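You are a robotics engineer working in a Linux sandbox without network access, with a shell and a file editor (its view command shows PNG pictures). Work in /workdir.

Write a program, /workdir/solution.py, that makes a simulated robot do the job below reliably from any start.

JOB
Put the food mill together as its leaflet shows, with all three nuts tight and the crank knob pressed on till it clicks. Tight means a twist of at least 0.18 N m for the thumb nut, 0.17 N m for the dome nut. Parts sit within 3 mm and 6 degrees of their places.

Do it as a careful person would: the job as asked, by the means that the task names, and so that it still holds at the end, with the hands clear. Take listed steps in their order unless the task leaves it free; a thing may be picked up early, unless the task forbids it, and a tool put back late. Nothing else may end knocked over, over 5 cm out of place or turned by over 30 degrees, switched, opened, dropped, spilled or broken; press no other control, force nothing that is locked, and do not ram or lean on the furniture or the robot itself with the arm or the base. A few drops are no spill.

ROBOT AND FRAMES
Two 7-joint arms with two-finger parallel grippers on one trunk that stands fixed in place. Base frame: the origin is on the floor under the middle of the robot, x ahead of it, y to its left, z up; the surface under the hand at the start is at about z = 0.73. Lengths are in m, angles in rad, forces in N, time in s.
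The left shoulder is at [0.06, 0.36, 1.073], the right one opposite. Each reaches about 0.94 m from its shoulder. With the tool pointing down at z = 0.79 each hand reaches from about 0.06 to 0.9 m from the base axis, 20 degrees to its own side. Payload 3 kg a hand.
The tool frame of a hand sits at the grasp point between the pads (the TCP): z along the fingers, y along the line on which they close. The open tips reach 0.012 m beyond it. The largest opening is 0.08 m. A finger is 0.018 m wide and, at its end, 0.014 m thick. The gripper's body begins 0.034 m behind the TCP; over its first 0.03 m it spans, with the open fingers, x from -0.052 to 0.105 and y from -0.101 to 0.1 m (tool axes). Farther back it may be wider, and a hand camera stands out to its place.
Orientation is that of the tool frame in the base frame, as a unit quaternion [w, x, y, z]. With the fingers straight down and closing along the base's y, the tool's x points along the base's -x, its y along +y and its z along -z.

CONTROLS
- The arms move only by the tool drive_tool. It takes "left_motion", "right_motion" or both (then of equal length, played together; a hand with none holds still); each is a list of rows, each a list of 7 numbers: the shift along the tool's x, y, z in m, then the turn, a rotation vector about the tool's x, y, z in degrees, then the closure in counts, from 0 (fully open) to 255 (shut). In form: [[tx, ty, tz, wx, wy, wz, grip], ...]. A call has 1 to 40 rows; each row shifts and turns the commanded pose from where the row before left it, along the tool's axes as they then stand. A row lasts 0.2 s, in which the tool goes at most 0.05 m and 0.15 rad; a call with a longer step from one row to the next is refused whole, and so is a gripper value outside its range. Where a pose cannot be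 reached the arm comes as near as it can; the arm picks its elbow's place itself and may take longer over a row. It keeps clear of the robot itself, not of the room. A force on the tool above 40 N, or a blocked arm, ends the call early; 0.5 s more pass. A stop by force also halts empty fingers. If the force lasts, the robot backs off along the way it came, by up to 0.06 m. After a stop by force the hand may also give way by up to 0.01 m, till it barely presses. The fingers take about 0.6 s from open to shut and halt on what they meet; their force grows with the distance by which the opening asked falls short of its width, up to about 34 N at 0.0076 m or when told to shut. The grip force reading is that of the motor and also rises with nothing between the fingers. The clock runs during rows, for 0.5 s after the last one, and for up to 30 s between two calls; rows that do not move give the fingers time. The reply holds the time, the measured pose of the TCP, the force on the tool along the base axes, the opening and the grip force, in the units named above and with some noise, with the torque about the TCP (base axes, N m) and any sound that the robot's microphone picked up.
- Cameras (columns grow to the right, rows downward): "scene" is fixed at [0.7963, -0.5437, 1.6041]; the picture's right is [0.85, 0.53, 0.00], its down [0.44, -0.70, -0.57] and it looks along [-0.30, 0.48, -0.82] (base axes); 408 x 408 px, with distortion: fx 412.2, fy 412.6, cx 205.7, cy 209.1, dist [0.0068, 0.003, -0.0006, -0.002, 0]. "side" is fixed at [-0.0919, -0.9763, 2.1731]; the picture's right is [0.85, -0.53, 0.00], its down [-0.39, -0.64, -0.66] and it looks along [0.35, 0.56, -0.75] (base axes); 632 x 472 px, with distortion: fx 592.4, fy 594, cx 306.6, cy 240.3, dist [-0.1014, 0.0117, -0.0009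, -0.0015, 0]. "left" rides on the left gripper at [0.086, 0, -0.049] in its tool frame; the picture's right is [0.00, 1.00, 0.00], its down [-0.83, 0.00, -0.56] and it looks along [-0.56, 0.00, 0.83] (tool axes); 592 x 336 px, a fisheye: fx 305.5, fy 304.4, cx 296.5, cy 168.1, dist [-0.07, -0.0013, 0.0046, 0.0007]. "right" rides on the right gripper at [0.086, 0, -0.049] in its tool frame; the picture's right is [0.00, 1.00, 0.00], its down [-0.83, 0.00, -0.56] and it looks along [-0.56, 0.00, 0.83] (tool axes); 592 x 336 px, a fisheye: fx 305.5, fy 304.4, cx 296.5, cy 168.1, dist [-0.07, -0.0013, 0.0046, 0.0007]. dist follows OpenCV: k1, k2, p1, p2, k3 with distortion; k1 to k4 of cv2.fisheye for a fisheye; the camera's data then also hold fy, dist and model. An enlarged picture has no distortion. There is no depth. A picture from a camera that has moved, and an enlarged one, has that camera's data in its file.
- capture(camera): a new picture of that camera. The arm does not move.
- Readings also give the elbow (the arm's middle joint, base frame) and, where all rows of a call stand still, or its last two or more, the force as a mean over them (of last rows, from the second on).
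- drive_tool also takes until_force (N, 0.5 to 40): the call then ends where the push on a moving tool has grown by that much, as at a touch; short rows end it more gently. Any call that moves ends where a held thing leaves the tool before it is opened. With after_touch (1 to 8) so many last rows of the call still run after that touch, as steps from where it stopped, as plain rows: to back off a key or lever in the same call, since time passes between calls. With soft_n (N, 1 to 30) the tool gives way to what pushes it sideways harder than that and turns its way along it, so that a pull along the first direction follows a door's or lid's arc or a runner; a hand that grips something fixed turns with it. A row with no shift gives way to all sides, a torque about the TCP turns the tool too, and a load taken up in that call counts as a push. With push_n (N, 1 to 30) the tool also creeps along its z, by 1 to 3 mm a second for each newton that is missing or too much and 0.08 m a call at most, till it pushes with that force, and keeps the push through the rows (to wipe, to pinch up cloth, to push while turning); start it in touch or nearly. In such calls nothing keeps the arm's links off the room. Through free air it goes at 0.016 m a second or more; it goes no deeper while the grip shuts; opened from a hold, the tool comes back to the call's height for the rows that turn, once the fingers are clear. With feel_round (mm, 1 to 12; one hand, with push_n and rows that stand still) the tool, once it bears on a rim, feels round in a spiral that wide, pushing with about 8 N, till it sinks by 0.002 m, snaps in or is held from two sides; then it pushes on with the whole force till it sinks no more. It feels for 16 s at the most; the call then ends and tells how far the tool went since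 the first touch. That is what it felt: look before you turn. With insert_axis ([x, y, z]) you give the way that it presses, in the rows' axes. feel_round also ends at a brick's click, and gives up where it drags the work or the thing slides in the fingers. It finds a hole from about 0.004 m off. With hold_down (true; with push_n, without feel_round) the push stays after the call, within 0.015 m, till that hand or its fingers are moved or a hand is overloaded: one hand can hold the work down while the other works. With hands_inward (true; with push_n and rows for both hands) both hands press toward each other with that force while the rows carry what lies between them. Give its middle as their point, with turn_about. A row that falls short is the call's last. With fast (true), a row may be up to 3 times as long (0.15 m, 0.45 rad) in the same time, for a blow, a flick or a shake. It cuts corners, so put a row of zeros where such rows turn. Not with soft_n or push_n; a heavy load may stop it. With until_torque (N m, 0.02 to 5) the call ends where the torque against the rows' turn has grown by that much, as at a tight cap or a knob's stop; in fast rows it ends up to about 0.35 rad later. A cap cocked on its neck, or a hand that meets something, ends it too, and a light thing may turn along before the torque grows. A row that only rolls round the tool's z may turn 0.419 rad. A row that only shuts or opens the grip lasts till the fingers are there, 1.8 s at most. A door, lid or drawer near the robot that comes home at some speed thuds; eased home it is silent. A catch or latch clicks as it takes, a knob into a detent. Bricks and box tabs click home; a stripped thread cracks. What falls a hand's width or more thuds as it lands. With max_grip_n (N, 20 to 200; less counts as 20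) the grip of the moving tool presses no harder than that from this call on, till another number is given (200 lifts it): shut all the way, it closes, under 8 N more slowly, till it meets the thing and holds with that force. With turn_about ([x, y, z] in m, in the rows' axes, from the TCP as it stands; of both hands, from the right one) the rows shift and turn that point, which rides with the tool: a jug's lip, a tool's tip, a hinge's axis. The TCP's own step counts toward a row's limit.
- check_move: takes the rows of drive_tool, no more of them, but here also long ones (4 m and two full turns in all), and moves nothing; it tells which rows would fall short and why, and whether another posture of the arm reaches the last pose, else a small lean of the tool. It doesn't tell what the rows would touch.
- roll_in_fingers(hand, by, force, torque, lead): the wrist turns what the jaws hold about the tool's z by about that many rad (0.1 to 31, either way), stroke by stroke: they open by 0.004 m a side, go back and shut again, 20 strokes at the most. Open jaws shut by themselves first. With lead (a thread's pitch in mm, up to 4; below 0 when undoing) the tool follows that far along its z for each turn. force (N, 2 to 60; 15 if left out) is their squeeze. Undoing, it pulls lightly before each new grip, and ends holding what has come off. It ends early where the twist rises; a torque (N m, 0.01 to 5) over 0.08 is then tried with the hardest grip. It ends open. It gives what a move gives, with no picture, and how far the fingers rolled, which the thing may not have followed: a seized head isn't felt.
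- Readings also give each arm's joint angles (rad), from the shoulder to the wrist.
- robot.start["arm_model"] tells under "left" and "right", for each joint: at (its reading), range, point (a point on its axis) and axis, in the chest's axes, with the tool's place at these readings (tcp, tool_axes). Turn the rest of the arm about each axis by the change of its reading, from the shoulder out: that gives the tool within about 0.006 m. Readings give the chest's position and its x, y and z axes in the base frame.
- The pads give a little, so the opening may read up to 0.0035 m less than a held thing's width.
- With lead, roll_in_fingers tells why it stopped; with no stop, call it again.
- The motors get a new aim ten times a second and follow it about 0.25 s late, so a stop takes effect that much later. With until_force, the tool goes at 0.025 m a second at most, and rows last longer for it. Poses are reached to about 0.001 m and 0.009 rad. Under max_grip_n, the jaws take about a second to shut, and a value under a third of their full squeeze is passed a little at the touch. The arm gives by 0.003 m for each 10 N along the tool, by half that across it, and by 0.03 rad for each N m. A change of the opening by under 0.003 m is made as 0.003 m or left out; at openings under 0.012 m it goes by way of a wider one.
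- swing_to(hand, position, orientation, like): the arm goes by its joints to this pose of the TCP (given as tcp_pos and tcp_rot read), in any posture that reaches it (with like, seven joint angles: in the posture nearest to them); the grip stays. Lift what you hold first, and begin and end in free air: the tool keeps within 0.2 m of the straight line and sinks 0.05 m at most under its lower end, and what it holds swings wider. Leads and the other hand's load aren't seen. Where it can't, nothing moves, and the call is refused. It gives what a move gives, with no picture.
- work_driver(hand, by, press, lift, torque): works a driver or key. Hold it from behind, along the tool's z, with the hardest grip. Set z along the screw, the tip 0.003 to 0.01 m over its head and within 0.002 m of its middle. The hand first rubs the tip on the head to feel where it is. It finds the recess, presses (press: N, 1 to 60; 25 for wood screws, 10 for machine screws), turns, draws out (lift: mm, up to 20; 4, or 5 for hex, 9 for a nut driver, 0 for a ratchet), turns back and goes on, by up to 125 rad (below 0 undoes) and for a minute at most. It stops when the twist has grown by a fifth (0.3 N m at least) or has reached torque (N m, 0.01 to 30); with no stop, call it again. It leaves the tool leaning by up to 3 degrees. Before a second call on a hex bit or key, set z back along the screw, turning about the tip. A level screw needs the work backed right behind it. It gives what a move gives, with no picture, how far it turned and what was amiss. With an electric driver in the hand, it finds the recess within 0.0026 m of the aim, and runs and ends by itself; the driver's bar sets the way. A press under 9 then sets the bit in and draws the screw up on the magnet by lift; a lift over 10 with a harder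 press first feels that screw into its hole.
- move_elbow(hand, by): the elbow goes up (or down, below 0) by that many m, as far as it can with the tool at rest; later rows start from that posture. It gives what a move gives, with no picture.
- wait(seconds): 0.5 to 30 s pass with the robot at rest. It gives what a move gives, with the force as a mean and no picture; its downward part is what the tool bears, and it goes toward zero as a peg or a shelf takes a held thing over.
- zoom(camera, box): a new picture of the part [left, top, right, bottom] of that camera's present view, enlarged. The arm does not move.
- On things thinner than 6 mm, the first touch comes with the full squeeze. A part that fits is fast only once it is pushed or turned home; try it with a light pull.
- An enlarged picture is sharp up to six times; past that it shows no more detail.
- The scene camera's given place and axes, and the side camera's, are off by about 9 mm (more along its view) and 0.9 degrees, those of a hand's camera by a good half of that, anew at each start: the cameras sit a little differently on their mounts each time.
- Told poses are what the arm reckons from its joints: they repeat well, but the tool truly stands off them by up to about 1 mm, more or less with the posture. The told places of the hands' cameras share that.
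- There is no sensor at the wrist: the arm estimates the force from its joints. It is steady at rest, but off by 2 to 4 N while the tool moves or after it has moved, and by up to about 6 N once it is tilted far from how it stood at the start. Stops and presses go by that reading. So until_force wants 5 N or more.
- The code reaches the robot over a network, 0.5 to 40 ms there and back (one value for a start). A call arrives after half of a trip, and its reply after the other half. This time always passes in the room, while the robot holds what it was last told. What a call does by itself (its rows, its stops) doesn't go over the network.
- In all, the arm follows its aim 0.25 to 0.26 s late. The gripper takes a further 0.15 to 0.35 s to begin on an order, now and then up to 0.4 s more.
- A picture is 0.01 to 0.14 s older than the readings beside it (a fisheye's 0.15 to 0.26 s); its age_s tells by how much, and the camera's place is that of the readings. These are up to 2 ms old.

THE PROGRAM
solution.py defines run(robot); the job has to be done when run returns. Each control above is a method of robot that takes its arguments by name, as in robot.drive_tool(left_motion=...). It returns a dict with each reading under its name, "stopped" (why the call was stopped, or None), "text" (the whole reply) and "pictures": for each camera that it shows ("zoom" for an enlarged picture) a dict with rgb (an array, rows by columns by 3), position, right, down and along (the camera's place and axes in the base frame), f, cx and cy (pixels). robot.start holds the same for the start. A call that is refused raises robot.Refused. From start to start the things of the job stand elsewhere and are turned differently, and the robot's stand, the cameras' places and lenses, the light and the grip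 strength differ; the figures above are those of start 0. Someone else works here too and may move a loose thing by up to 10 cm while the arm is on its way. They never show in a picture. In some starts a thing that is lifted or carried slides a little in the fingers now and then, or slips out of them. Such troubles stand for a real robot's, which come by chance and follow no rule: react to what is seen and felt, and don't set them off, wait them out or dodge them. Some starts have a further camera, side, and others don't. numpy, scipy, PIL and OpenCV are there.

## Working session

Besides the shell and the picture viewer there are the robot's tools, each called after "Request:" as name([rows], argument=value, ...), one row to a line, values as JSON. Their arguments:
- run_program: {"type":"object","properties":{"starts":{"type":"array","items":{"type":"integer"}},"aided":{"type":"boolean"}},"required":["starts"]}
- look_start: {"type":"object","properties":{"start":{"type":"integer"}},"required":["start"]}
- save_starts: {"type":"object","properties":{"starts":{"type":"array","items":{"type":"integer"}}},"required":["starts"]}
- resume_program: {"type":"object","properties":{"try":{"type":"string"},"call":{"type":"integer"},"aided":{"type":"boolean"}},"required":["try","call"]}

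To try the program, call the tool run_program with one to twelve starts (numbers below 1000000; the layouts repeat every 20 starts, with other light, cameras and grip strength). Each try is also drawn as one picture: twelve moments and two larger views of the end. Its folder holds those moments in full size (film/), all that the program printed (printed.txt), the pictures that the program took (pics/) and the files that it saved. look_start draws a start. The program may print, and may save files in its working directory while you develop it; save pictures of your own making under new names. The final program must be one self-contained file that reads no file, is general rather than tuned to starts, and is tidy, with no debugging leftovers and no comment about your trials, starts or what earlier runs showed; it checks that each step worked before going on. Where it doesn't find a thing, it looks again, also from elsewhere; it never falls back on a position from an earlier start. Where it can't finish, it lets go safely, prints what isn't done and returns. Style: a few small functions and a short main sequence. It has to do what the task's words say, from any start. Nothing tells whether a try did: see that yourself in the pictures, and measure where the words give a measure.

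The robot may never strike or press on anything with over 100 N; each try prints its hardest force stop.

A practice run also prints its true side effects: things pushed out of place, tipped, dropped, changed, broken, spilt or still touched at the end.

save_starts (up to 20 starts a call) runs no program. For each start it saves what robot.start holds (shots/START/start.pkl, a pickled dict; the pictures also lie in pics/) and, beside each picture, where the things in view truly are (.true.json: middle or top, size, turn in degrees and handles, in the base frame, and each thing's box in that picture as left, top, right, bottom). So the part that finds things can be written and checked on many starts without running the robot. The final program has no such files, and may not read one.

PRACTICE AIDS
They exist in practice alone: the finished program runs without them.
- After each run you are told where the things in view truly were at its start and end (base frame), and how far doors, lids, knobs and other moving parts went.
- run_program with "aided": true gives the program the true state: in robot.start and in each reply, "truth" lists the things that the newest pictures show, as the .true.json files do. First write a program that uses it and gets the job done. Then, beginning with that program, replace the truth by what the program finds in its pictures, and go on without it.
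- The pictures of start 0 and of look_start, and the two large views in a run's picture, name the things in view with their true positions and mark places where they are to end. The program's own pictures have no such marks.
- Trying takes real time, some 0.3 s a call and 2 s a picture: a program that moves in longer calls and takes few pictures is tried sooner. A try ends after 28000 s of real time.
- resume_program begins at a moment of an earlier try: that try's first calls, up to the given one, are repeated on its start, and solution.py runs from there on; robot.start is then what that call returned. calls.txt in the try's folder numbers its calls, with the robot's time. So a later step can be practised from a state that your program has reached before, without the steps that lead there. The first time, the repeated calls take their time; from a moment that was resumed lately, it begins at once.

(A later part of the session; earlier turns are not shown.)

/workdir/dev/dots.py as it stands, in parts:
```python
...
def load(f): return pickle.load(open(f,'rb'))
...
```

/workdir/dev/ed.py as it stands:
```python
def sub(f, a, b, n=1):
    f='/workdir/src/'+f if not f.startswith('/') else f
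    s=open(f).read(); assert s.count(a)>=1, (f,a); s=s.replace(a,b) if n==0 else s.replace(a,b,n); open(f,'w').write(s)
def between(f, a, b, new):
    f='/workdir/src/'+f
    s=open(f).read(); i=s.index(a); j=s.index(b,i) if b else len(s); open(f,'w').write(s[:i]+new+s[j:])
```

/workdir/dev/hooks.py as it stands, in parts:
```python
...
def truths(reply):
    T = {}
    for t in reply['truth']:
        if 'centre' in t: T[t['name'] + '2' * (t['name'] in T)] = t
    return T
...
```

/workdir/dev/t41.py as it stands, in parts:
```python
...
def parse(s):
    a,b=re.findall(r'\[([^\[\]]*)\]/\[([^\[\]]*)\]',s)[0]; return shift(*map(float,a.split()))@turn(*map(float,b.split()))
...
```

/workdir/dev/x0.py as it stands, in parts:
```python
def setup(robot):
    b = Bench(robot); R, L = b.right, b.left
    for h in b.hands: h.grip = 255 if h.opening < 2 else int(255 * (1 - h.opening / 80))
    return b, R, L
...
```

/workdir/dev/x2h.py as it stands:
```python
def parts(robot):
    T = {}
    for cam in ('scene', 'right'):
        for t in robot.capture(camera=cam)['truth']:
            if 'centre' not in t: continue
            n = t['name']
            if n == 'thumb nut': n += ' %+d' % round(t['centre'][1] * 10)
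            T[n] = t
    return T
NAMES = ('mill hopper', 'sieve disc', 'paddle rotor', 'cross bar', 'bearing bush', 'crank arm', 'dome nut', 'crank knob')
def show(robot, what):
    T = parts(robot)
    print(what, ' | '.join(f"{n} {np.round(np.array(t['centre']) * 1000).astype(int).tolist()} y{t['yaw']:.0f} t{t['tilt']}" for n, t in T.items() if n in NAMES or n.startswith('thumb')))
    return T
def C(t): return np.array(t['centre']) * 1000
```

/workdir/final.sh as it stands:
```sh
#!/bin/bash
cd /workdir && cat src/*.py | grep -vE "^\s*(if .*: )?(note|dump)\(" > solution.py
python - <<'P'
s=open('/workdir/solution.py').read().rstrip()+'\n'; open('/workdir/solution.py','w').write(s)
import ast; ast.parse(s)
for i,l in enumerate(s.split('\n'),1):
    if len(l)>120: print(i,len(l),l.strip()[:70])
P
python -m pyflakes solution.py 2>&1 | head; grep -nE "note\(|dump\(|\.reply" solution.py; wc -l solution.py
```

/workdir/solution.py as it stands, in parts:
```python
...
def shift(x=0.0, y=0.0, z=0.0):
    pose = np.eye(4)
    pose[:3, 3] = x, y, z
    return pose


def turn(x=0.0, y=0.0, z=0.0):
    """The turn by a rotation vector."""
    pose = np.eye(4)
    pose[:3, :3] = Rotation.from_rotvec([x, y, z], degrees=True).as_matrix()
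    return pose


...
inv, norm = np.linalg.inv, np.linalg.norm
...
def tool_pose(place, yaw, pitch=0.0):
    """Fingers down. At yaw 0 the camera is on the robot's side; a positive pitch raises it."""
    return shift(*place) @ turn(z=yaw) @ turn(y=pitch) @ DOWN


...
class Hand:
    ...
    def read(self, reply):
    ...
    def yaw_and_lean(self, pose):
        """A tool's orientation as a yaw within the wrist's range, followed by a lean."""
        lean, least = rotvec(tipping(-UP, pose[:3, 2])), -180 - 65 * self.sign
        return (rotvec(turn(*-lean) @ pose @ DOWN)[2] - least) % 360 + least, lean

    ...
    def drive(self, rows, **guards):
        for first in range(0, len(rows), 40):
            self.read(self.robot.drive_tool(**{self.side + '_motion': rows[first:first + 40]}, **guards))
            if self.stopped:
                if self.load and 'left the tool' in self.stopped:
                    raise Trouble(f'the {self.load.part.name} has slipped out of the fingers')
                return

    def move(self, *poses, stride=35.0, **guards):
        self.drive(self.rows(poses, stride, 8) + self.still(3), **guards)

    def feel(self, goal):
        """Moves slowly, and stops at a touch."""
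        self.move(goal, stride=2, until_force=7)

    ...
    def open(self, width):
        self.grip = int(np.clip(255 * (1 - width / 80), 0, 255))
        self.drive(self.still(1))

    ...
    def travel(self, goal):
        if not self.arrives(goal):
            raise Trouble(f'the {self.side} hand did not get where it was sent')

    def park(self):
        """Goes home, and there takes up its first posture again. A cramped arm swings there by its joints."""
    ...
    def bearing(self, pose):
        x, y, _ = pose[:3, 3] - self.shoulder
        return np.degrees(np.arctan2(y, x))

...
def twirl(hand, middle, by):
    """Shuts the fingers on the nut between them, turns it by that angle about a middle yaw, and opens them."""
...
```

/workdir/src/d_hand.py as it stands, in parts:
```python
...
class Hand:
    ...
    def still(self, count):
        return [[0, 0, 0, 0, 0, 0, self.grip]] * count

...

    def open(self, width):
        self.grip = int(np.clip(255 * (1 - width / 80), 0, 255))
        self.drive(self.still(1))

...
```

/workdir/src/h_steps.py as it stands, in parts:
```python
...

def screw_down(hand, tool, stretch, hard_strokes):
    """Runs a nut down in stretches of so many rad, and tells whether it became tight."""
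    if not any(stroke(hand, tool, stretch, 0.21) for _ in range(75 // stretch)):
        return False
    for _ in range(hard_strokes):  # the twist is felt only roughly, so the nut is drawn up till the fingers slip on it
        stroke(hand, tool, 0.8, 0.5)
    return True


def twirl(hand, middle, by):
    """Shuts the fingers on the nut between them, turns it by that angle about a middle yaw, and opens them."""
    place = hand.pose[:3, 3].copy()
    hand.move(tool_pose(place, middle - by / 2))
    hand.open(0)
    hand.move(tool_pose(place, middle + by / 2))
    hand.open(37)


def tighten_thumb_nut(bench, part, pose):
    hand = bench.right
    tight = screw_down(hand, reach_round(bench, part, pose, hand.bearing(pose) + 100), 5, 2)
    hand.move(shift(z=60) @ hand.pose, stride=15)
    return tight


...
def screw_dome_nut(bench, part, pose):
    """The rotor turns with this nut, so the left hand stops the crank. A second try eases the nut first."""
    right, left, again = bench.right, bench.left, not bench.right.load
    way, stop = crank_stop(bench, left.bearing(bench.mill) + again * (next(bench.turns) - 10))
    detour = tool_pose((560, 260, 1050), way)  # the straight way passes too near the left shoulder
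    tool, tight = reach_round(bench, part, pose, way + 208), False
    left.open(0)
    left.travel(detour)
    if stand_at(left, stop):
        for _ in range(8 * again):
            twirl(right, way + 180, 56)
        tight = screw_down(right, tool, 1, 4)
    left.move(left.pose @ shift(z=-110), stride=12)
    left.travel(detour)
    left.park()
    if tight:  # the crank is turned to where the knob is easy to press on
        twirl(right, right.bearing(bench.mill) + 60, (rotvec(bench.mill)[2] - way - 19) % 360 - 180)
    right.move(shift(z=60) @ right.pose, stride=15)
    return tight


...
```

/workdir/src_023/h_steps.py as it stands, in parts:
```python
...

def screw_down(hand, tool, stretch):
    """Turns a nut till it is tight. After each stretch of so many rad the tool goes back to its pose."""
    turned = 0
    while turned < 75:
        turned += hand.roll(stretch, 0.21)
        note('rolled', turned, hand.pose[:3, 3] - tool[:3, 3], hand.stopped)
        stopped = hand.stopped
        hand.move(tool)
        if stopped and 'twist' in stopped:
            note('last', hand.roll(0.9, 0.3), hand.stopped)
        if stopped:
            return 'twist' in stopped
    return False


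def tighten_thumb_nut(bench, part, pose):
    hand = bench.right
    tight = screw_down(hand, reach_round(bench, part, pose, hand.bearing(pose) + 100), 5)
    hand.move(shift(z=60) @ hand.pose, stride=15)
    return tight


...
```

Request:
resume_program(try="055_start107", call=224, aided=true)

```text
start 107: the program crashed; ended at 1301 s after 645 calls; force stops 0; side effects: none; picture: runs/064_start107/film.png
truly, at the start (base frame, m): mill hopper middle [0.468, -0.178, 0.799], turned -90.0 degrees; sieve disc middle [0.575, 0.175, 0.757], turned 90.0 degrees; paddle rotor middle [0.575, 0.025, 0.797], turned -90.0 degrees; cross bar middle [0.475, 0.1, 0.751], turned -90.0 degrees; bearing bush middle [0.41, -0.01, 0.747], turned 90.0 degrees; crank arm middle [0.408, 0.24, 0.757], turned -54.0 degrees; thumb nut middle [0.339, 0.214, 0.747], turned 80.0 degrees; thumb nut middle [0.367, 0.139, 0.747], turned 81.0 degrees; dome nut middle [0.318, 0.001, 0.748], turned -152.0 degrees; crank knob middle [0.41, 0.055, 0.761], turned 90.0 degrees; shaker beaker middle [0.53, 0.32, 0.796], turned -90.0 degrees; sealing ring middle [0.427, 0.325, 0.75], turned 90.0 degrees; mill parts board middle [0.48, 0.1, 0.744], turned -90.0 degrees; shaker lid middle [0.427, 0.418, 0.766], turned 90.0 degrees; gravy shaker leaflet middle [0.844, 0.32, 0.863], turned -90.0 degrees; drying board middle [0.387, 0.37, 0.739], turned -90.0 degrees
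truly, at the end (base frame, m): mill hopper middle [0.462, -0.157, 0.799], turned -88.0 degrees; sieve disc middle [0.499, -0.156, 0.787], turned 77.0 degrees; paddle rotor middle [0.499, -0.156, 0.835], turned -85.0 degrees; cross bar middle [0.498, -0.155, 0.856], turned -88.0 degrees; bearing bush middle [0.499, -0.155, 0.86], turned -6.0 degrees; crank arm middle [0.408, 0.24, 0.757], turned -54.0 degrees; thumb nut middle [0.494, -0.056, 0.866], turned 49.0 degrees; thumb nut middle [0.367, 0.139, 0.747], turned 81.0 degrees; dome nut middle [0.318, 0.001, 0.748], turned -152.0 degrees; crank knob middle [0.41, 0.055, 0.761], turned 90.0 degrees; mill parts board middle [0.48, 0.1, 0.744], turned -90.0 degrees; food mill leaflet middle [0.805, -0.126, 0.863], turned -95.0 degrees; goat cheese round middle [0.317, 0.623, 0.748], turned 90.0 degrees; goat cheese round middle [0.317, 0.689, 0.748], turned 90.0 degrees; lamb patty middle [0.417, 0.657, 0.747], turned 90.0 degrees; goat cheese round middle [0.317, 0.755, 0.748], turned 90.0 degrees
start (132.0, -90.0, array([503., -77., 866.])) [502.6 -77.3 877. ] 132.3542010149412
ccw 132/-90:+0.04 134/-90:-0.04 138/-90:-0.18 141/-89:-0.09 145/-89:-0.07 149/-89:+0.13 154/-90:+0.12 157/-89:+0.10 161/-89:+0.09 165/-89:+0.22
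ccw 169/-90:+0.11 172/-90:+0.15 176/-90:-0.01 180/-90:+0.01 184/-90:-0.06 188/-90:+0.05 192/-90:+0.05 196/-90:+0.01 200/-90:+0.02 204/-90:+0.09
cw  197/-89:+0.09 193/-89:+0.07 189/-89:-0.04 184/-89:-0.08 181/-89:-0.05 177/-89:-0.04 173/-89:-0.08 169/-90:-0.02 166/-90:-0.09 161/-90:-0.11
cw  157/-90:-0.04 153/-90:-0.08 149/-90:-0.05 145/-90:+0.01 142/-90:+0.18 138/-90:+0.24 134/-90:+0.22 131/-90:+0.33 128/-90:+0.21 127/-90:+0.22
cw  126/-90:+0.30 126/-91:+0.36 125/-90:+0.25 125/-90:+0.32 125/-90:+0.32 125/-90:+0.26 124/-90:+0.33 122/-90:+0.44 118/-90:+0.44 116/-90:+0.39
ccw 117/-90:-0.03 118/-90:-0.07 119/-90:-0.17 119/-90:-0.05 120/-90:-0.07 120/-90:+0.20 120/-90:+0.29 121/-90:-0.02 124/-90:-0.15 128/-90:-0.05
ccw 129/-90:-0.16 133/-90:-0.21 137/-90:-0.26 141/-90:-0.13 145/-90:-0.13 149/-90:-0.04 153/-90:+0.05 157/-90:+0.02 161/-90:+0.06 165/-90:+0.06
15 from 165.0 stop 139.0 0 ['134/-90', '133/-90', '132/-90', '132/-90'] [ 0.6 -2.3]
15 from 172.0 stop 140.0 0 ['132/-90', '132/-91', '132/-91', '132/-91'] [ 1.6 -3.3]
19 from 172.0 stop 139.0 0 ['136/-91', '136/-92', '137/-89*', '137/-89*'] [  9.6 -19.3]
Traceback (most recent call last):
  File "solution.py", line 1605, in run
    while not stroke(R, tool, 1, 0.21) and n < 5: n += 1
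              ~~~~~~^^^^^^^^^^^^^^^^^^
  File "solution.py", line 1318, in stroke
    raise Trouble('the nut is no longer between the fingers')
<run_path>.Trouble: the nut is no longer between the fingers
```

```bash
cd /workdir && cp dev/final_055.py solution.py && md5sum solution.py
python - <<'P'
import pickle,glob
f=sorted(glob.glob('shots/*/start.pkl'))[0]
d=pickle.load(open(f,'rb')); print(f, list(d.keys())); print(str(d.get('text'))[:400])
P
for r in runs/054_* runs/055_*; do echo $r $(grep roll_in $r/calls.txt | tail -1) / $(tail -1 $r/calls.txt); done
```

```text
369085a01139c991af35ba5bae03c1c6  solution.py
shots/0/start.pkl ['stopped', 'text', 'time_s', 'left_tcp_pos', 'left_tcp_rot', 'left_force', 'left_ft_torque', 'left_opening', 'left_grip_force', 'left_joint angles', 'left_elbow', 'right_tcp_pos', 'right_tcp_rot', 'right_force', 'right_ft_torque', 'right_opening', 'right_grip_force', 'right_joint angles', 'right_elbow', 'chest position', 'chest axes', 'pictures', 'arm_model']
time_s: 0.0
left_tcp_pos: [0.5127, 0.1391, 1.1194]
left_tcp_rot: [0.0, 0.0, 1.0, 0.0]
left_force: [0.0, 0.0, 0.0]
left_ft_torque: [0.0, 0.0, 0.0]
left_opening: 0.08
left_grip_force: 0.1
left_joint angles: [0.361, -0.166, 0.087, 2.131, 0.016, 1.175, 0.442]
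left_elbow: [0.085, 0.343, 1.398]
right_tcp_pos: [0.5202, -0.2112, 1.1226]
right_tcp_rot: [0.0, 0.0, 1.0, 0.0]
right_force: [0.0, 0.0, 0.0]
righ
runs/054_start100 494 1798.8 s roll_in_fingers / 595 2031.8 s swing_to
runs/054_start101 615 2070.4 s roll_in_fingers / 690 2232.3 s swing_to
runs/054_start102 517 2010.2 s roll_in_fingers / 594 2174.7 s swing_to
runs/054_start103 461 1670.0 s roll_in_fingers / 545 1849.6 s swing_to
runs/054_start104 483 1731.6 s roll_in_fingers / 557 1893.4 s swing_to
runs/054_start125 484 1754.0 s roll_in_fingers / 557 1917.6 s swing_to
runs/054_start137 581 2009.2 s roll_in_fingers / 682 2244.0 s swing_to
runs/054_start98 628 2088.2 s roll_in_fingers / 702 2248.2 s swing_to
runs/055_start106 642 2288.6 s roll_in_fingers / 718 2452.8 s swing_to
runs/055_start107 468 1748.2 s roll_in_fingers / 544 1922.1 s swing_to
runs/055_start108 490 1817.0 s roll_in_fingers / 564 1978.5 s swing_to
runs/055_start110 554 1995.8 s roll_in_fingers / 653 2235.4 s swing_to
runs/055_start111 674 2328.7 s roll_in_fingers / 749 2490.7 s swing_to
runs/055_start112 491 1820.2 s roll_in_fingers / 588 2042.5 s swing_to
runs/055_start113 628 2160.5 s roll_in_fingers / 815 2632.3 s swing_to
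runs/055_start114 574 2077.4 s roll_in_fingers / 737 2474.1 s swing_to
```

```bash
cd /workdir && cat > dev/x11.py <<'P'
def run(robot):
    b, R, L = setup(robot)
    L.posture = [0.361, -0.166, 0.087, 2.131, 0.016, 1.175, 0.442]
    def sweep(place, yaw, sign, rel=None, n=8, step=0.75):
        R.open(37); R.move(tool_pose(place, yaw - sign * n * step * 2))
        if rel: R.open(0)
        out = []
        for k in range(n):
            v = []
            for j in range(4):
                R.drive([[0, 0, 0, 0, 0, -sign * step, R.grip]]); v.append(R.reply['right_ft_torque'][2])
                if R.reply.get('heard'): print('HEARD', R.reply['heard'])
            out.append((np.mean(v), rel() if rel else 0, R.reply['right_grip_force']))
        R.open(37)
        return np.array(out)
    def gauge(name, place, yaw, rel, signs):
        a0 = rel(); print(name, 'left at', a0)
        ref = np.mean([sweep(place, yaw, -1)[:, 0] for _ in range(2)], 0)
        for sign in signs:
            o = sweep(place, yaw, sign, rel)
            print('  cw ' if sign < 0 else '  ccw', f'grip {o[-1, 2]}', ' '.join(f'{(a - a0 + 180) % 360 - 180:.0f}' + (f':{t - t0:+.2f}' if sign < 0 else '') for (t, a, g), t0 in zip(o, ref)))
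    def dome():
        T = truths(robot.capture(camera='right')); y = lambda n: T[n]['yaw'] if n in T else np.nan
        return (y('dome nut') - y('paddle rotor')) % 360
    place = R.pose[:3, 3].copy()
    gauge('dome', place, R.yaw_and_lean(R.pose)[0] - 12, dome, (-1,))
    way = L.yaw_and_lean(L.pose)[0]
    L.move(L.pose @ shift(z=-110), stride=12); L.travel(tool_pose((560, 260, 1050), way)); L.park()
    R.move(shift(z=90) @ R.pose)
    T = parts(robot)
    for p in [C(T[n]) for n in T if n.startswith('thumb')]:
        def thumb():
            n = h = np.nan
            for t in robot.capture(camera='right')['truth']:
                if t['name'] == 'mill hopper': h = t['yaw']
                if t['name'] == 'thumb nut' and norm(C(t) - p) < 40: n = t['yaw']
            return (n - h) % 360
        at, yaw = np.array([*p[:2], 877.0]), R.bearing(shift(*p)) + 80
        R.travel(shift(z=45) @ tool_pose(at, yaw)); R.feel(tool_pose(at, yaw))
        if not R.stopped: gauge('thumb', at, yaw, thumb, (1, 1, -1, -1))
        else: print('blocked', p)
        R.move(shift(z=90) @ R.pose)
P
cat src/*.py dev/hooks.py dev/x0.py dev/x2h.py dev/x11.py > solution.py; python -c "import ast;ast.parse(open('solution.py').read())"; sed -n 459,464p runs/054_start103/calls.txt
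```

```text
459 1660.8 s roll_in_fingers
460 1663.1 s drive_tool
461 1670.0 s roll_in_fingers
462 1672.3 s drive_tool
463 1675.4 s drive_tool
464 1679.5 s drive_tool
```

Request:
resume_program(try="054_start103", call=462, aided=true)

```text
start 103: the program ran to its end; ended at 2111 s after 622 calls; force stops 0; side effects: none; picture: runs/065_start103/film.png
truly, at the start (base frame, m): mill hopper middle [0.482, -0.29, 0.799], turned -92.0 degrees; sieve disc middle [0.575, 0.075, 0.757], turned 90.0 degrees; paddle rotor middle [0.575, -0.075, 0.797], turned -90.0 degrees; cross bar middle [0.475, 0.0, 0.751], turned -90.0 degrees; bearing bush middle [0.429, -0.143, 0.747], turned -86.0 degrees; crank arm middle [0.4, 0.133, 0.759], turned -52.0 degrees; thumb nut middle [0.402, 0.002, 0.747], turned -2.0 degrees; thumb nut middle [0.301, 0.119, 0.737], turned -15.0 degrees; dome nut middle [0.304, -0.046, 0.744], turned 170.0 degrees; crank knob middle [0.41, -0.045, 0.761], turned 90.0 degrees; shaker beaker middle [0.53, 0.22, 0.796], turned -90.0 degrees; mill parts board middle [0.48, 0.0, 0.744], turned -90.0 degrees; sealing ring middle [0.427, 0.225, 0.75], turned 90.0 degrees; mixing wheel middle [0.342, 0.225, 0.754], turned 90.0 degrees; drying board middle [0.387, 0.27, 0.739], turned -90.0 degrees; shaker lid middle [0.427, 0.318, 0.766], turned 90.0 degrees
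truly, at the end (base frame, m): mill hopper middle [0.481, -0.289, 0.799], turned -92.0 degrees; sieve disc middle [0.517, -0.291, 0.787], turned 81.0 degrees; paddle rotor middle [0.516, -0.29, 0.835], turned 49.0 degrees; cross bar middle [0.516, -0.29, 0.856], turned -92.0 degrees; bearing bush middle [0.516, -0.289, 0.86], turned -74.0 degrees; crank arm middle [0.488, -0.269, 0.882], turned 144.0 degrees; thumb nut middle [0.519, -0.19, 0.866], turned -61.0 degrees; thumb nut middle [0.513, -0.39, 0.866], turned 172.0 degrees; dome nut middle [0.515, -0.289, 0.887], turned 89.0 degrees; crank knob middle [0.41, -0.045, 0.761], turned 90.0 degrees; wooden tray middle [0.46, -0.555, 0.747], turned -90.0 degrees; tea towel middle [0.438, -0.579, 0.759], its own corners [[0.588, -0.533, 0.737], [0.45, -0.557, 0.737], [0.318, -0.653, 0.748], [0.409, -0.592, 0.788]], 19% lying open; goat cheese round middle [0.317, 0.589, 0.748], turned 90.0 degrees; goat cheese round middle [0.317, 0.655, 0.748], turned 90.0 degrees; goat cheese round middle [0.317, 0.523, 0.748], turned 90.0 degrees; lamb patty middle [0.417, 0.557, 0.747], turned 90.0 degrees
dome left at 43.0
  cw  grip 26.5 -1:+0.13 -2:+0.20 -2:+0.18 -3:+0.14 -3:+0.15 -3:+0.15 -3:+0.16 -3:+0.04
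thumb left at 26.0
  ccw grip 26.2 1 1 1 2 2 3 3 3
  ccw grip 26.7 6 9 12 15 18 21 24 27
  cw  grip 25.6 25:+0.21 23:+0.13 22:+0.17 21:+0.20 18:+0.18 16:+0.20 13:+0.17 11:+0.11
  cw  grip 25.6 8:+0.35 7:+0.30 6:+0.28 6:+0.23 5:+0.19 5:+0.18 5:+0.14 5:+0.09
thumb left at 254.0
  ccw grip 26.2 2 4 7 10 13 16 18 21
  ccw grip 26.3 25 27 30 33 36 39 42 45
  cw  grip 26.1 42:+0.05 39:+0.00 36:+0.12 33:+0.13 30:+0.13 27:+0.13 24:+0.14 21:+0.09
  cw  grip 26.3 19:+0.12 16:+0.09 15:+0.13 15:+0.17 15:+0.09 14:+0.05 13:+0.09 10:+0.09
```

```bash
cd /workdir && cp dev/final_055.py solution.py && md5sum solution.py
```

```text
369085a01139c991af35ba5bae03c1c6  solution.py
```

```bash
cd /workdir && cat > dev/x12.py <<'P'
def run(robot):
    b, R, L = setup(robot)
    tool = R.pose.copy(); yaw = R.yaw_and_lean(tool)[0]
    def rel():
        T = truths(robot.capture(camera='right')); y = lambda n: T[n]['yaw'] if n in T else np.nan
        return (y('dome nut') - y('paddle rotor')) % 360, (y('crank arm') - y('paddle rotor') + 45) % 90 - 45, y('mill hopper'), *C(T['mill hopper'])[:2].tolist()
    def dither():
        R.move(tool @ turn(z=55)); R.open(0); out = []
        for k in range(30):
            R.drive([[0, 0, 0, 0, 0, -1.39, 255]]); out.append(rel()[:2])
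        R.move(tool @ turn(z=51)); R.open(37); R.move(tool)
        return np.nanmean(out, 0)
    print('start', rel(), dither())
    for k in range(6):
        t = R.reply['time_s']; twirl(R, yaw - 28, -56); print(k, rel(), R.reply['time_s'] - t, R.reply.get('heard'), R.reply['left_force'])
    print(dither())
    for k in range(3):
        R.move(tool)
        r = R.read(robot.roll_in_fingers(hand='right', by=0.8, force=60, torque=0.5, lead=1)); R.grip = int(255 * (1 - R.opening / 80))
        print('roll', rel(), R.stopped, r.get('heard'))
    print(dither())
P
cat src/*.py dev/hooks.py dev/x0.py dev/x2h.py dev/x12.py > solution.py; python -c "import ast;ast.parse(open('solution.py').read())"
```

```text
(no output)
```

Request:
resume_program(try="054_start103", call=462, aided=true)

```text
start 103: the program ran to its end; ended at 1835 s after 235 calls; force stops 0; side effects: none; picture: runs/066_start103/film.png
truly, at the start (base frame, m): mill hopper middle [0.482, -0.29, 0.799], turned -92.0 degrees; sieve disc middle [0.575, 0.075, 0.757], turned 90.0 degrees; paddle rotor middle [0.575, -0.075, 0.797], turned -90.0 degrees; cross bar middle [0.475, 0.0, 0.751], turned -90.0 degrees; bearing bush middle [0.429, -0.143, 0.747], turned -86.0 degrees; crank arm middle [0.4, 0.133, 0.759], turned -52.0 degrees; thumb nut middle [0.402, 0.002, 0.747], turned -2.0 degrees; thumb nut middle [0.301, 0.119, 0.737], turned -15.0 degrees; dome nut middle [0.304, -0.046, 0.744], turned 170.0 degrees; crank knob middle [0.41, -0.045, 0.761], turned 90.0 degrees; shaker beaker middle [0.53, 0.22, 0.796], turned -90.0 degrees; mill parts board middle [0.48, 0.0, 0.744], turned -90.0 degrees; sealing ring middle [0.427, 0.225, 0.75], turned 90.0 degrees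; mixing wheel middle [0.342, 0.225, 0.754], turned 90.0 degrees; drying board middle [0.387, 0.27, 0.739], turned -90.0 degrees; shaker lid middle [0.427, 0.318, 0.766], turned 90.0 degrees
truly, at the end (base frame, m): mill hopper middle [0.482, -0.289, 0.799], turned -92.0 degrees; sieve disc middle [0.517, -0.291, 0.787], turned 81.0 degrees; paddle rotor middle [0.516, -0.29, 0.835], turned 55.0 degrees; cross bar middle [0.517, -0.291, 0.856], turned -91.0 degrees; bearing bush middle [0.517, -0.29, 0.86], turned -91.0 degrees; crank arm middle [0.487, -0.273, 0.883], turned 150.0 degrees; thumb nut middle [0.52, -0.19, 0.866], turned -66.0 degrees; thumb nut middle [0.514, -0.39, 0.866], turned 162.0 degrees; dome nut middle [0.516, -0.29, 0.887], turned 78.0 degrees; crank knob middle [0.41, -0.045, 0.761], turned 90.0 degrees; mill parts board middle [0.48, 0.0, 0.744], turned -90.0 degrees; wooden tray middle [0.46, -0.555, 0.747], turned -90.0 degrees; tea towel middle [0.438, -0.579, 0.759], its own corners [[0.588, -0.533, 0.737], [0.45, -0.557, 0.737], [0.318, -0.653, 0.748], [0.409, -0.592, 0.788]], 19% lying open; food mill leaflet middle [0.851, -0.297, 0.863], turned -89.0 degrees
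start (43.0, 5.0, -92.0, 482.0, -289.0) [42.93  5.37]
0 (32.0, 6.0, -92.0, 482.0, -289.0) 6.099999999999909 None [0.8, -0.9, 1.7]
1 (30.0, 5.0, -92.0, 482.0, -289.0) 8.5 None [0.7, -0.2, 2.5]
2 (29.0, 5.0, -92.0, 482.0, -289.0) 7.0 None [2.0, -0.7, 2.7]
3 (27.0, 6.0, -92.0, 482.0, -289.0) 7.900000000000091 None [1.1, -1.2, 2.6]
4 (26.0, 6.0, -92.0, 482.0, -289.0) 7.2999999999999545 None [0.1, -1.2, 2.1]
5 (25.0, 6.0, -92.0, 482.0, -289.0) 7.2999999999999545 None [2.5, -0.5, 2.8]
[24.87  5.5 ]
roll (24.0, 5.0, -92.0, 482.0, -289.0) None None
roll (23.0, 5.0, -92.0, 482.0, -289.0) None None
roll (23.0, 6.0, -92.0, 482.0, -289.0) None None
[23.07  5.6 ]
```

```bash
cd /workdir && cp dev/final_055.py solution.py
```

```text
(no output)
```

```bash
cd /workdir && grep -l wedged runs/0[45]*/printed.txt; python - <<'P'
import sys; sys.path.insert(0,'dev')
from ed import *
sub('d_hand.py','def open(self, width):','def open(self, width, **options):')
sub('d_hand.py','self.drive(self.still(1))','self.drive(self.still(1), **options)')
sub('h_steps.py','def screw_down(hand, tool, stretch, hard_strokes):','def screw_down(hand, tool, stretch):')
sub('h_steps.py','for _ in range(hard_strokes):','for _ in range(2):')
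sub('h_steps.py','+ 100), 5, 2)','+ 100), 5)')
sub('h_steps.py','''        tight = screw_down(right, tool, 1, 4)
''','''        tight = screw_down(right, tool, 1)
        for _ in range(2 * tight):  # this smooth nut needs a firmer squeeze
            twirl(right, way + 180, -56, squeeze=22)
''')
between('h_steps.py','def twirl','def tighten_thumb_nut','''def twirl(hand, middle, by, squeeze=FULL_GRIP):
    """Shuts the fingers on the nut between them, turns it by that angle about a middle yaw, and opens them."""
    place = hand.pose[:3, 3].copy()
    hand.move(tool_pose(place, middle - by / 2))
    hand.open(0, max_grip_n=squeeze)
    hand.move(tool_pose(place, middle + by / 2))
    hand.open(37, max_grip_n=FULL_GRIP)


''')
P
grep -n "^TRAVEL\|^SPARE\|^CAMERA\|^[A-Z_, ]* = " src/d_hand.py src/g_handling.py src/f_bench.py
```

```text
runs/048_start88/printed.txt
src/d_hand.py:3:CAMERA = shift(86, 0, -49) @ turn(y=-34.25) @ turn(z=90)
src/d_hand.py:4:TRAVEL = 955.0
src/d_hand.py:5:FINGER_EDGES = [((8.84, 9.43, -4.49), (8.74, 9.47, 9.20)), ((8.73, 8.05, -4.73), (-8.42, 7.99, -4.85)),
src/g_handling.py:3:SPARE = 9  # how much wider than a part the fingers open
src/g_handling.py:4:PITCHES = -26, 50  # how far the hand can lean with its fingertips on the bench
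src/f_bench.py:169:TURNING = {crank_arm: [paddle_rotor], dome_nut: [paddle_rotor, crank_arm], crank_knob: [crank_arm]}
```

```bash
cd /workdir && python - <<'P'
import sys; sys.path.insert(0,'dev')
from ed import *
sub('d_hand.py','TRAVEL = 955.0\n','TRAVEL = 955.0\nFULL_GRIP = 200  # the limit in N that leaves the jaws their whole strength\n')
P
./final.sh; diff solution.py dev/final_055.py; cp solution.py dev/final_067.py
cat > dev/x13.py <<'P'
def run(robot):
    b, R, L = setup(robot)
    tool = R.pose.copy(); yaw = R.yaw_and_lean(tool)[0]
    def rel():
        T = truths(robot.capture(camera='right')); y = lambda n: T[n]['yaw'] if n in T else np.nan
        return (y('dome nut') - y('paddle rotor')) % 360, (y('crank arm') - y('paddle rotor') + 45) % 90 - 45, y('mill hopper'), *C(T['mill hopper'])[:2].tolist()
    print('start', rel())
    for k in range(3):
        twirl(R, yaw - 28, -56, squeeze=22); print(k, rel(), R.reply.get('heard'), R.opening)
    R.open(0); print('grip afterwards', R.reply['right_grip_force']); R.open(37)
    for k in range(8):
        twirl(R, yaw - 28, 56); print('ease', k, rel())
P
cat src/*.py dev/hooks.py dev/x0.py dev/x2h.py dev/x13.py > solution.py; python -c "import ast;ast.parse(open('solution.py').read())"
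```

```text
python3.13: No module named pyflakes
1475 solution.py
440d439
< FULL_GRIP = 200  # the limit in N that leaves the jaws their whole strength
540c539
<     def open(self, width, **options):
---
>     def open(self, width):
542c541
<         self.drive(self.still(1), **options)
---
>         self.drive(self.still(1))
1308c1307
< def screw_down(hand, tool, stretch):
---
> def screw_down(hand, tool, stretch, hard_strokes):
1312c1311
<     for _ in range(2):  # the twist is felt only roughly, so the nut is drawn up till the fingers slip on it
---
>     for _ in range(hard_strokes):  # the twist is felt only roughly, so the nut is drawn up till the fingers slip on it
1317c1316
< def twirl(hand, middle, by, squeeze=FULL_GRIP):
---
> def twirl(hand, middle, by):
1321c1320
<     hand.open(0, max_grip_n=squeeze)
---
>     hand.open(0)
1323c1322
<     hand.open(37, max_grip_n=FULL_GRIP)
---
>     hand.open(37)
1328c1327
<     tight = screw_down(hand, reach_round(bench, part, pose, hand.bearing(pose) + 100), 5)
---
>     tight = screw_down(hand, reach_round(bench, part, pose, hand.bearing(pose) + 100), 5, 2)
1363,1365c1362
<         tight = screw_down(right, tool, 1)
<         for _ in range(2 * tight):  # this smooth nut needs a firmer squeeze
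<             twirl(right, way + 180, -56, squeeze=22)
---
>         tight = screw_down(right, tool, 1, 4)
```

Request:
resume_program(try="054_start103", call=462, aided=true)

```text
start 103: the program ran to its end; ended at 1756 s after 58 calls; force stops 0; side effects: none; picture: runs/067_start103/film.png
truly, at the start (base frame, m): mill hopper middle [0.482, -0.29, 0.799], turned -92.0 degrees; sieve disc middle [0.575, 0.075, 0.757], turned 90.0 degrees; paddle rotor middle [0.575, -0.075, 0.797], turned -90.0 degrees; cross bar middle [0.475, 0.0, 0.751], turned -90.0 degrees; bearing bush middle [0.429, -0.143, 0.747], turned -86.0 degrees; crank arm middle [0.4, 0.133, 0.759], turned -52.0 degrees; thumb nut middle [0.402, 0.002, 0.747], turned -2.0 degrees; thumb nut middle [0.301, 0.119, 0.737], turned -15.0 degrees; dome nut middle [0.304, -0.046, 0.744], turned 170.0 degrees; crank knob middle [0.41, -0.045, 0.761], turned 90.0 degrees; shaker beaker middle [0.53, 0.22, 0.796], turned -90.0 degrees; mill parts board middle [0.48, 0.0, 0.744], turned -90.0 degrees; sealing ring middle [0.427, 0.225, 0.75], turned 90.0 degrees; mixing wheel middle [0.342, 0.225, 0.754], turned 90.0 degrees; drying board middle [0.387, 0.27, 0.739], turned -90.0 degrees; shaker lid middle [0.427, 0.318, 0.766], turned 90.0 degrees
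truly, at the end (base frame, m): mill hopper middle [0.482, -0.289, 0.799], turned -92.0 degrees; sieve disc middle [0.519, -0.29, 0.787], turned 81.0 degrees; paddle rotor middle [0.519, -0.29, 0.835], turned 9.0 degrees; cross bar middle [0.517, -0.291, 0.856], turned -91.0 degrees; bearing bush middle [0.518, -0.29, 0.86], turned -56.0 degrees; crank arm middle [0.51, -0.258, 0.883], turned 104.0 degrees; thumb nut middle [0.52, -0.19, 0.866], turned -66.0 degrees; thumb nut middle [0.514, -0.39, 0.866], turned 161.0 degrees; dome nut middle [0.519, -0.29, 0.887], turned 41.0 degrees; crank knob middle [0.41, -0.045, 0.761], turned 90.0 degrees; mill parts board middle [0.48, 0.0, 0.744], turned -90.0 degrees; wooden tray middle [0.46, -0.555, 0.747], turned -90.0 degrees; tea towel middle [0.438, -0.579, 0.759], its own corners [[0.588, -0.533, 0.737], [0.45, -0.557, 0.737], [0.318, -0.653, 0.748], [0.409, -0.592, 0.788]], 19% lying open; food mill leaflet middle [0.851, -0.297, 0.863], turned -89.0 degrees
start (43.0, 5.0, -92.0, 482.0, -289.0)
0 (38.0, 6.0, -92.0, 482.0, -289.0) None 37.0
1 (33.0, 6.0, -92.0, 482.0, -289.0) None 37.3
2 (31.0, 6.0, -92.0, 482.0, -289.0) None 37.3
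grip afterwards 25.9
ease 0 (31.0, 6.0, -92.0, 482.0, -289.0)
ease 1 (30.0, 5.0, -92.0, 482.0, -289.0)
ease 2 (31.0, 6.0, -92.0, 482.0, -289.0)
ease 3 (31.0, 6.0, -92.0, 482.0, -289.0)
ease 4 (31.0, 6.0, -92.0, 482.0, -289.0)
ease 5 (31.0, 5.0, -92.0, 482.0, -289.0)
ease 6 (31.0, 5.0, -92.0, 482.0, -289.0)
ease 7 (32.0, 5.0, -92.0, 482.0, -289.0)
```

```bash
cd /workdir && cp dev/final_067.py solution.py
```

```text
(no output)
```

```bash
cd /workdir && sed -i 's/for k in range(3):/for k in range(2):/; s/for k in range(8):/for k in range(16):/' dev/x13.py && cat src/*.py dev/hooks.py dev/x0.py dev/x2h.py dev/x13.py > solution.py; python -c "import ast;ast.parse(open('solution.py').read())"
```

```text
(no output)
```

Request:
resume_program(try="054_start103", call=462, aided=true)

```text
start 103: the program ran to its end; ended at 1809 s after 93 calls; force stops 0; side effects: none; picture: runs/068_start103/film.png
truly, at the start (base frame, m): mill hopper middle [0.482, -0.29, 0.799], turned -92.0 degrees; sieve disc middle [0.575, 0.075, 0.757], turned 90.0 degrees; paddle rotor middle [0.575, -0.075, 0.797], turned -90.0 degrees; cross bar middle [0.475, 0.0, 0.751], turned -90.0 degrees; bearing bush middle [0.429, -0.143, 0.747], turned -86.0 degrees; crank arm middle [0.4, 0.133, 0.759], turned -52.0 degrees; thumb nut middle [0.402, 0.002, 0.747], turned -2.0 degrees; thumb nut middle [0.301, 0.119, 0.737], turned -15.0 degrees; dome nut middle [0.304, -0.046, 0.744], turned 170.0 degrees; crank knob middle [0.41, -0.045, 0.761], turned 90.0 degrees; shaker beaker middle [0.53, 0.22, 0.796], turned -90.0 degrees; mill parts board middle [0.48, 0.0, 0.744], turned -90.0 degrees; sealing ring middle [0.427, 0.225, 0.75], turned 90.0 degrees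; mixing wheel middle [0.342, 0.225, 0.754], turned 90.0 degrees; drying board middle [0.387, 0.27, 0.739], turned -90.0 degrees; shaker lid middle [0.427, 0.318, 0.766], turned 90.0 degrees
truly, at the end (base frame, m): mill hopper middle [0.49, -0.289, 0.799], turned -91.0 degrees; sieve disc middle [0.526, -0.29, 0.787], turned 82.0 degrees; paddle rotor middle [0.527, -0.29, 0.835], turned 24.0 degrees; cross bar middle [0.525, -0.29, 0.856], turned -91.0 degrees; bearing bush middle [0.526, -0.29, 0.86], turned -55.0 degrees; crank arm middle [0.514, -0.257, 0.881], turned 113.0 degrees; thumb nut middle [0.527, -0.19, 0.866], turned -65.0 degrees; thumb nut middle [0.523, -0.39, 0.866], turned 162.0 degrees; dome nut middle [0.527, -0.289, 0.888], turned 171.0 degrees; crank knob middle [0.41, -0.045, 0.761], turned 90.0 degrees; mill parts board middle [0.48, 0.0, 0.744], turned -90.0 degrees; wooden tray middle [0.46, -0.555, 0.747], turned -90.0 degrees; food mill leaflet middle [0.851, -0.297, 0.863], turned -89.0 degrees; tea towel middle [0.438, -0.579, 0.759], its own corners [[0.588, -0.533, 0.737], [0.45, -0.557, 0.737], [0.318, -0.653, 0.748], [0.409, -0.592, 0.788]], 19% lying open
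start (43.0, 5.0, -92.0, 482.0, -289.0)
0 (38.0, 6.0, -92.0, 482.0, -289.0) None 37.0
1 (34.0, 5.0, -92.0, 482.0, -289.0) None 37.0
grip afterwards 26.1
ease 0 (34.0, 5.0, -92.0, 482.0, -289.0)
ease 1 (35.0, 6.0, -92.0, 482.0, -289.0)
ease 2 (35.0, 5.0, -92.0, 482.0, -289.0)
ease 3 (34.0, 5.0, -92.0, 482.0, -289.0)
ease 4 (35.0, 6.0, -92.0, 482.0, -289.0)
ease 5 (35.0, 6.0, -92.0, 482.0, -289.0)
ease 6 (62.0, 5.0, -91.0, 485.0, -289.0)
ease 7 (103.0, 5.0, -91.0, 485.0, -289.0)
ease 8 (138.0, 2.0, -91.0, 485.0, -289.0)
ease 9 (184.0, -5.0, -91.0, 486.0, -289.0)
ease 10 (234.0, -5.0, -91.0, 487.0, -289.0)
ease 11 (285.0, -5.0, -91.0, 490.0, -289.0)
ease 12 (341.0, -4.0, -91.0, 490.0, -289.0)
ease 13 (36.0, -4.0, -91.0, 490.0, -289.0)
ease 14 (92.0, -3.0, -91.0, 490.0, -289.0)
ease 15 (147.0, -1.0, -91.0, 490.0, -289.0)
```

```bash
cd /workdir && cp dev/final_067.py solution.py
```

```text
(no output)
```

```bash
cd /workdir && python - <<'P'
import sys; sys.path.insert(0,'dev')
from ed import *
s=open('src/h_steps.py').read()
if 'range(8 * again)' in s: sub('h_steps.py','range(8 * again)','range(10 * again)')
P
./final.sh; cp solution.py dev/final_069.py; diff dev/final_055.py solution.py | grep -c '^>' ; grep -n "again)" solution.py; md5sum solution.py
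```

```text
python3.13: No module named pyflakes
1475 solution.py
13
1121:                     for stop in (tool, *again)]
1361:        for _ in range(10 * again):
29aebb8163b3406c74f7f17b20357065  solution.py
```

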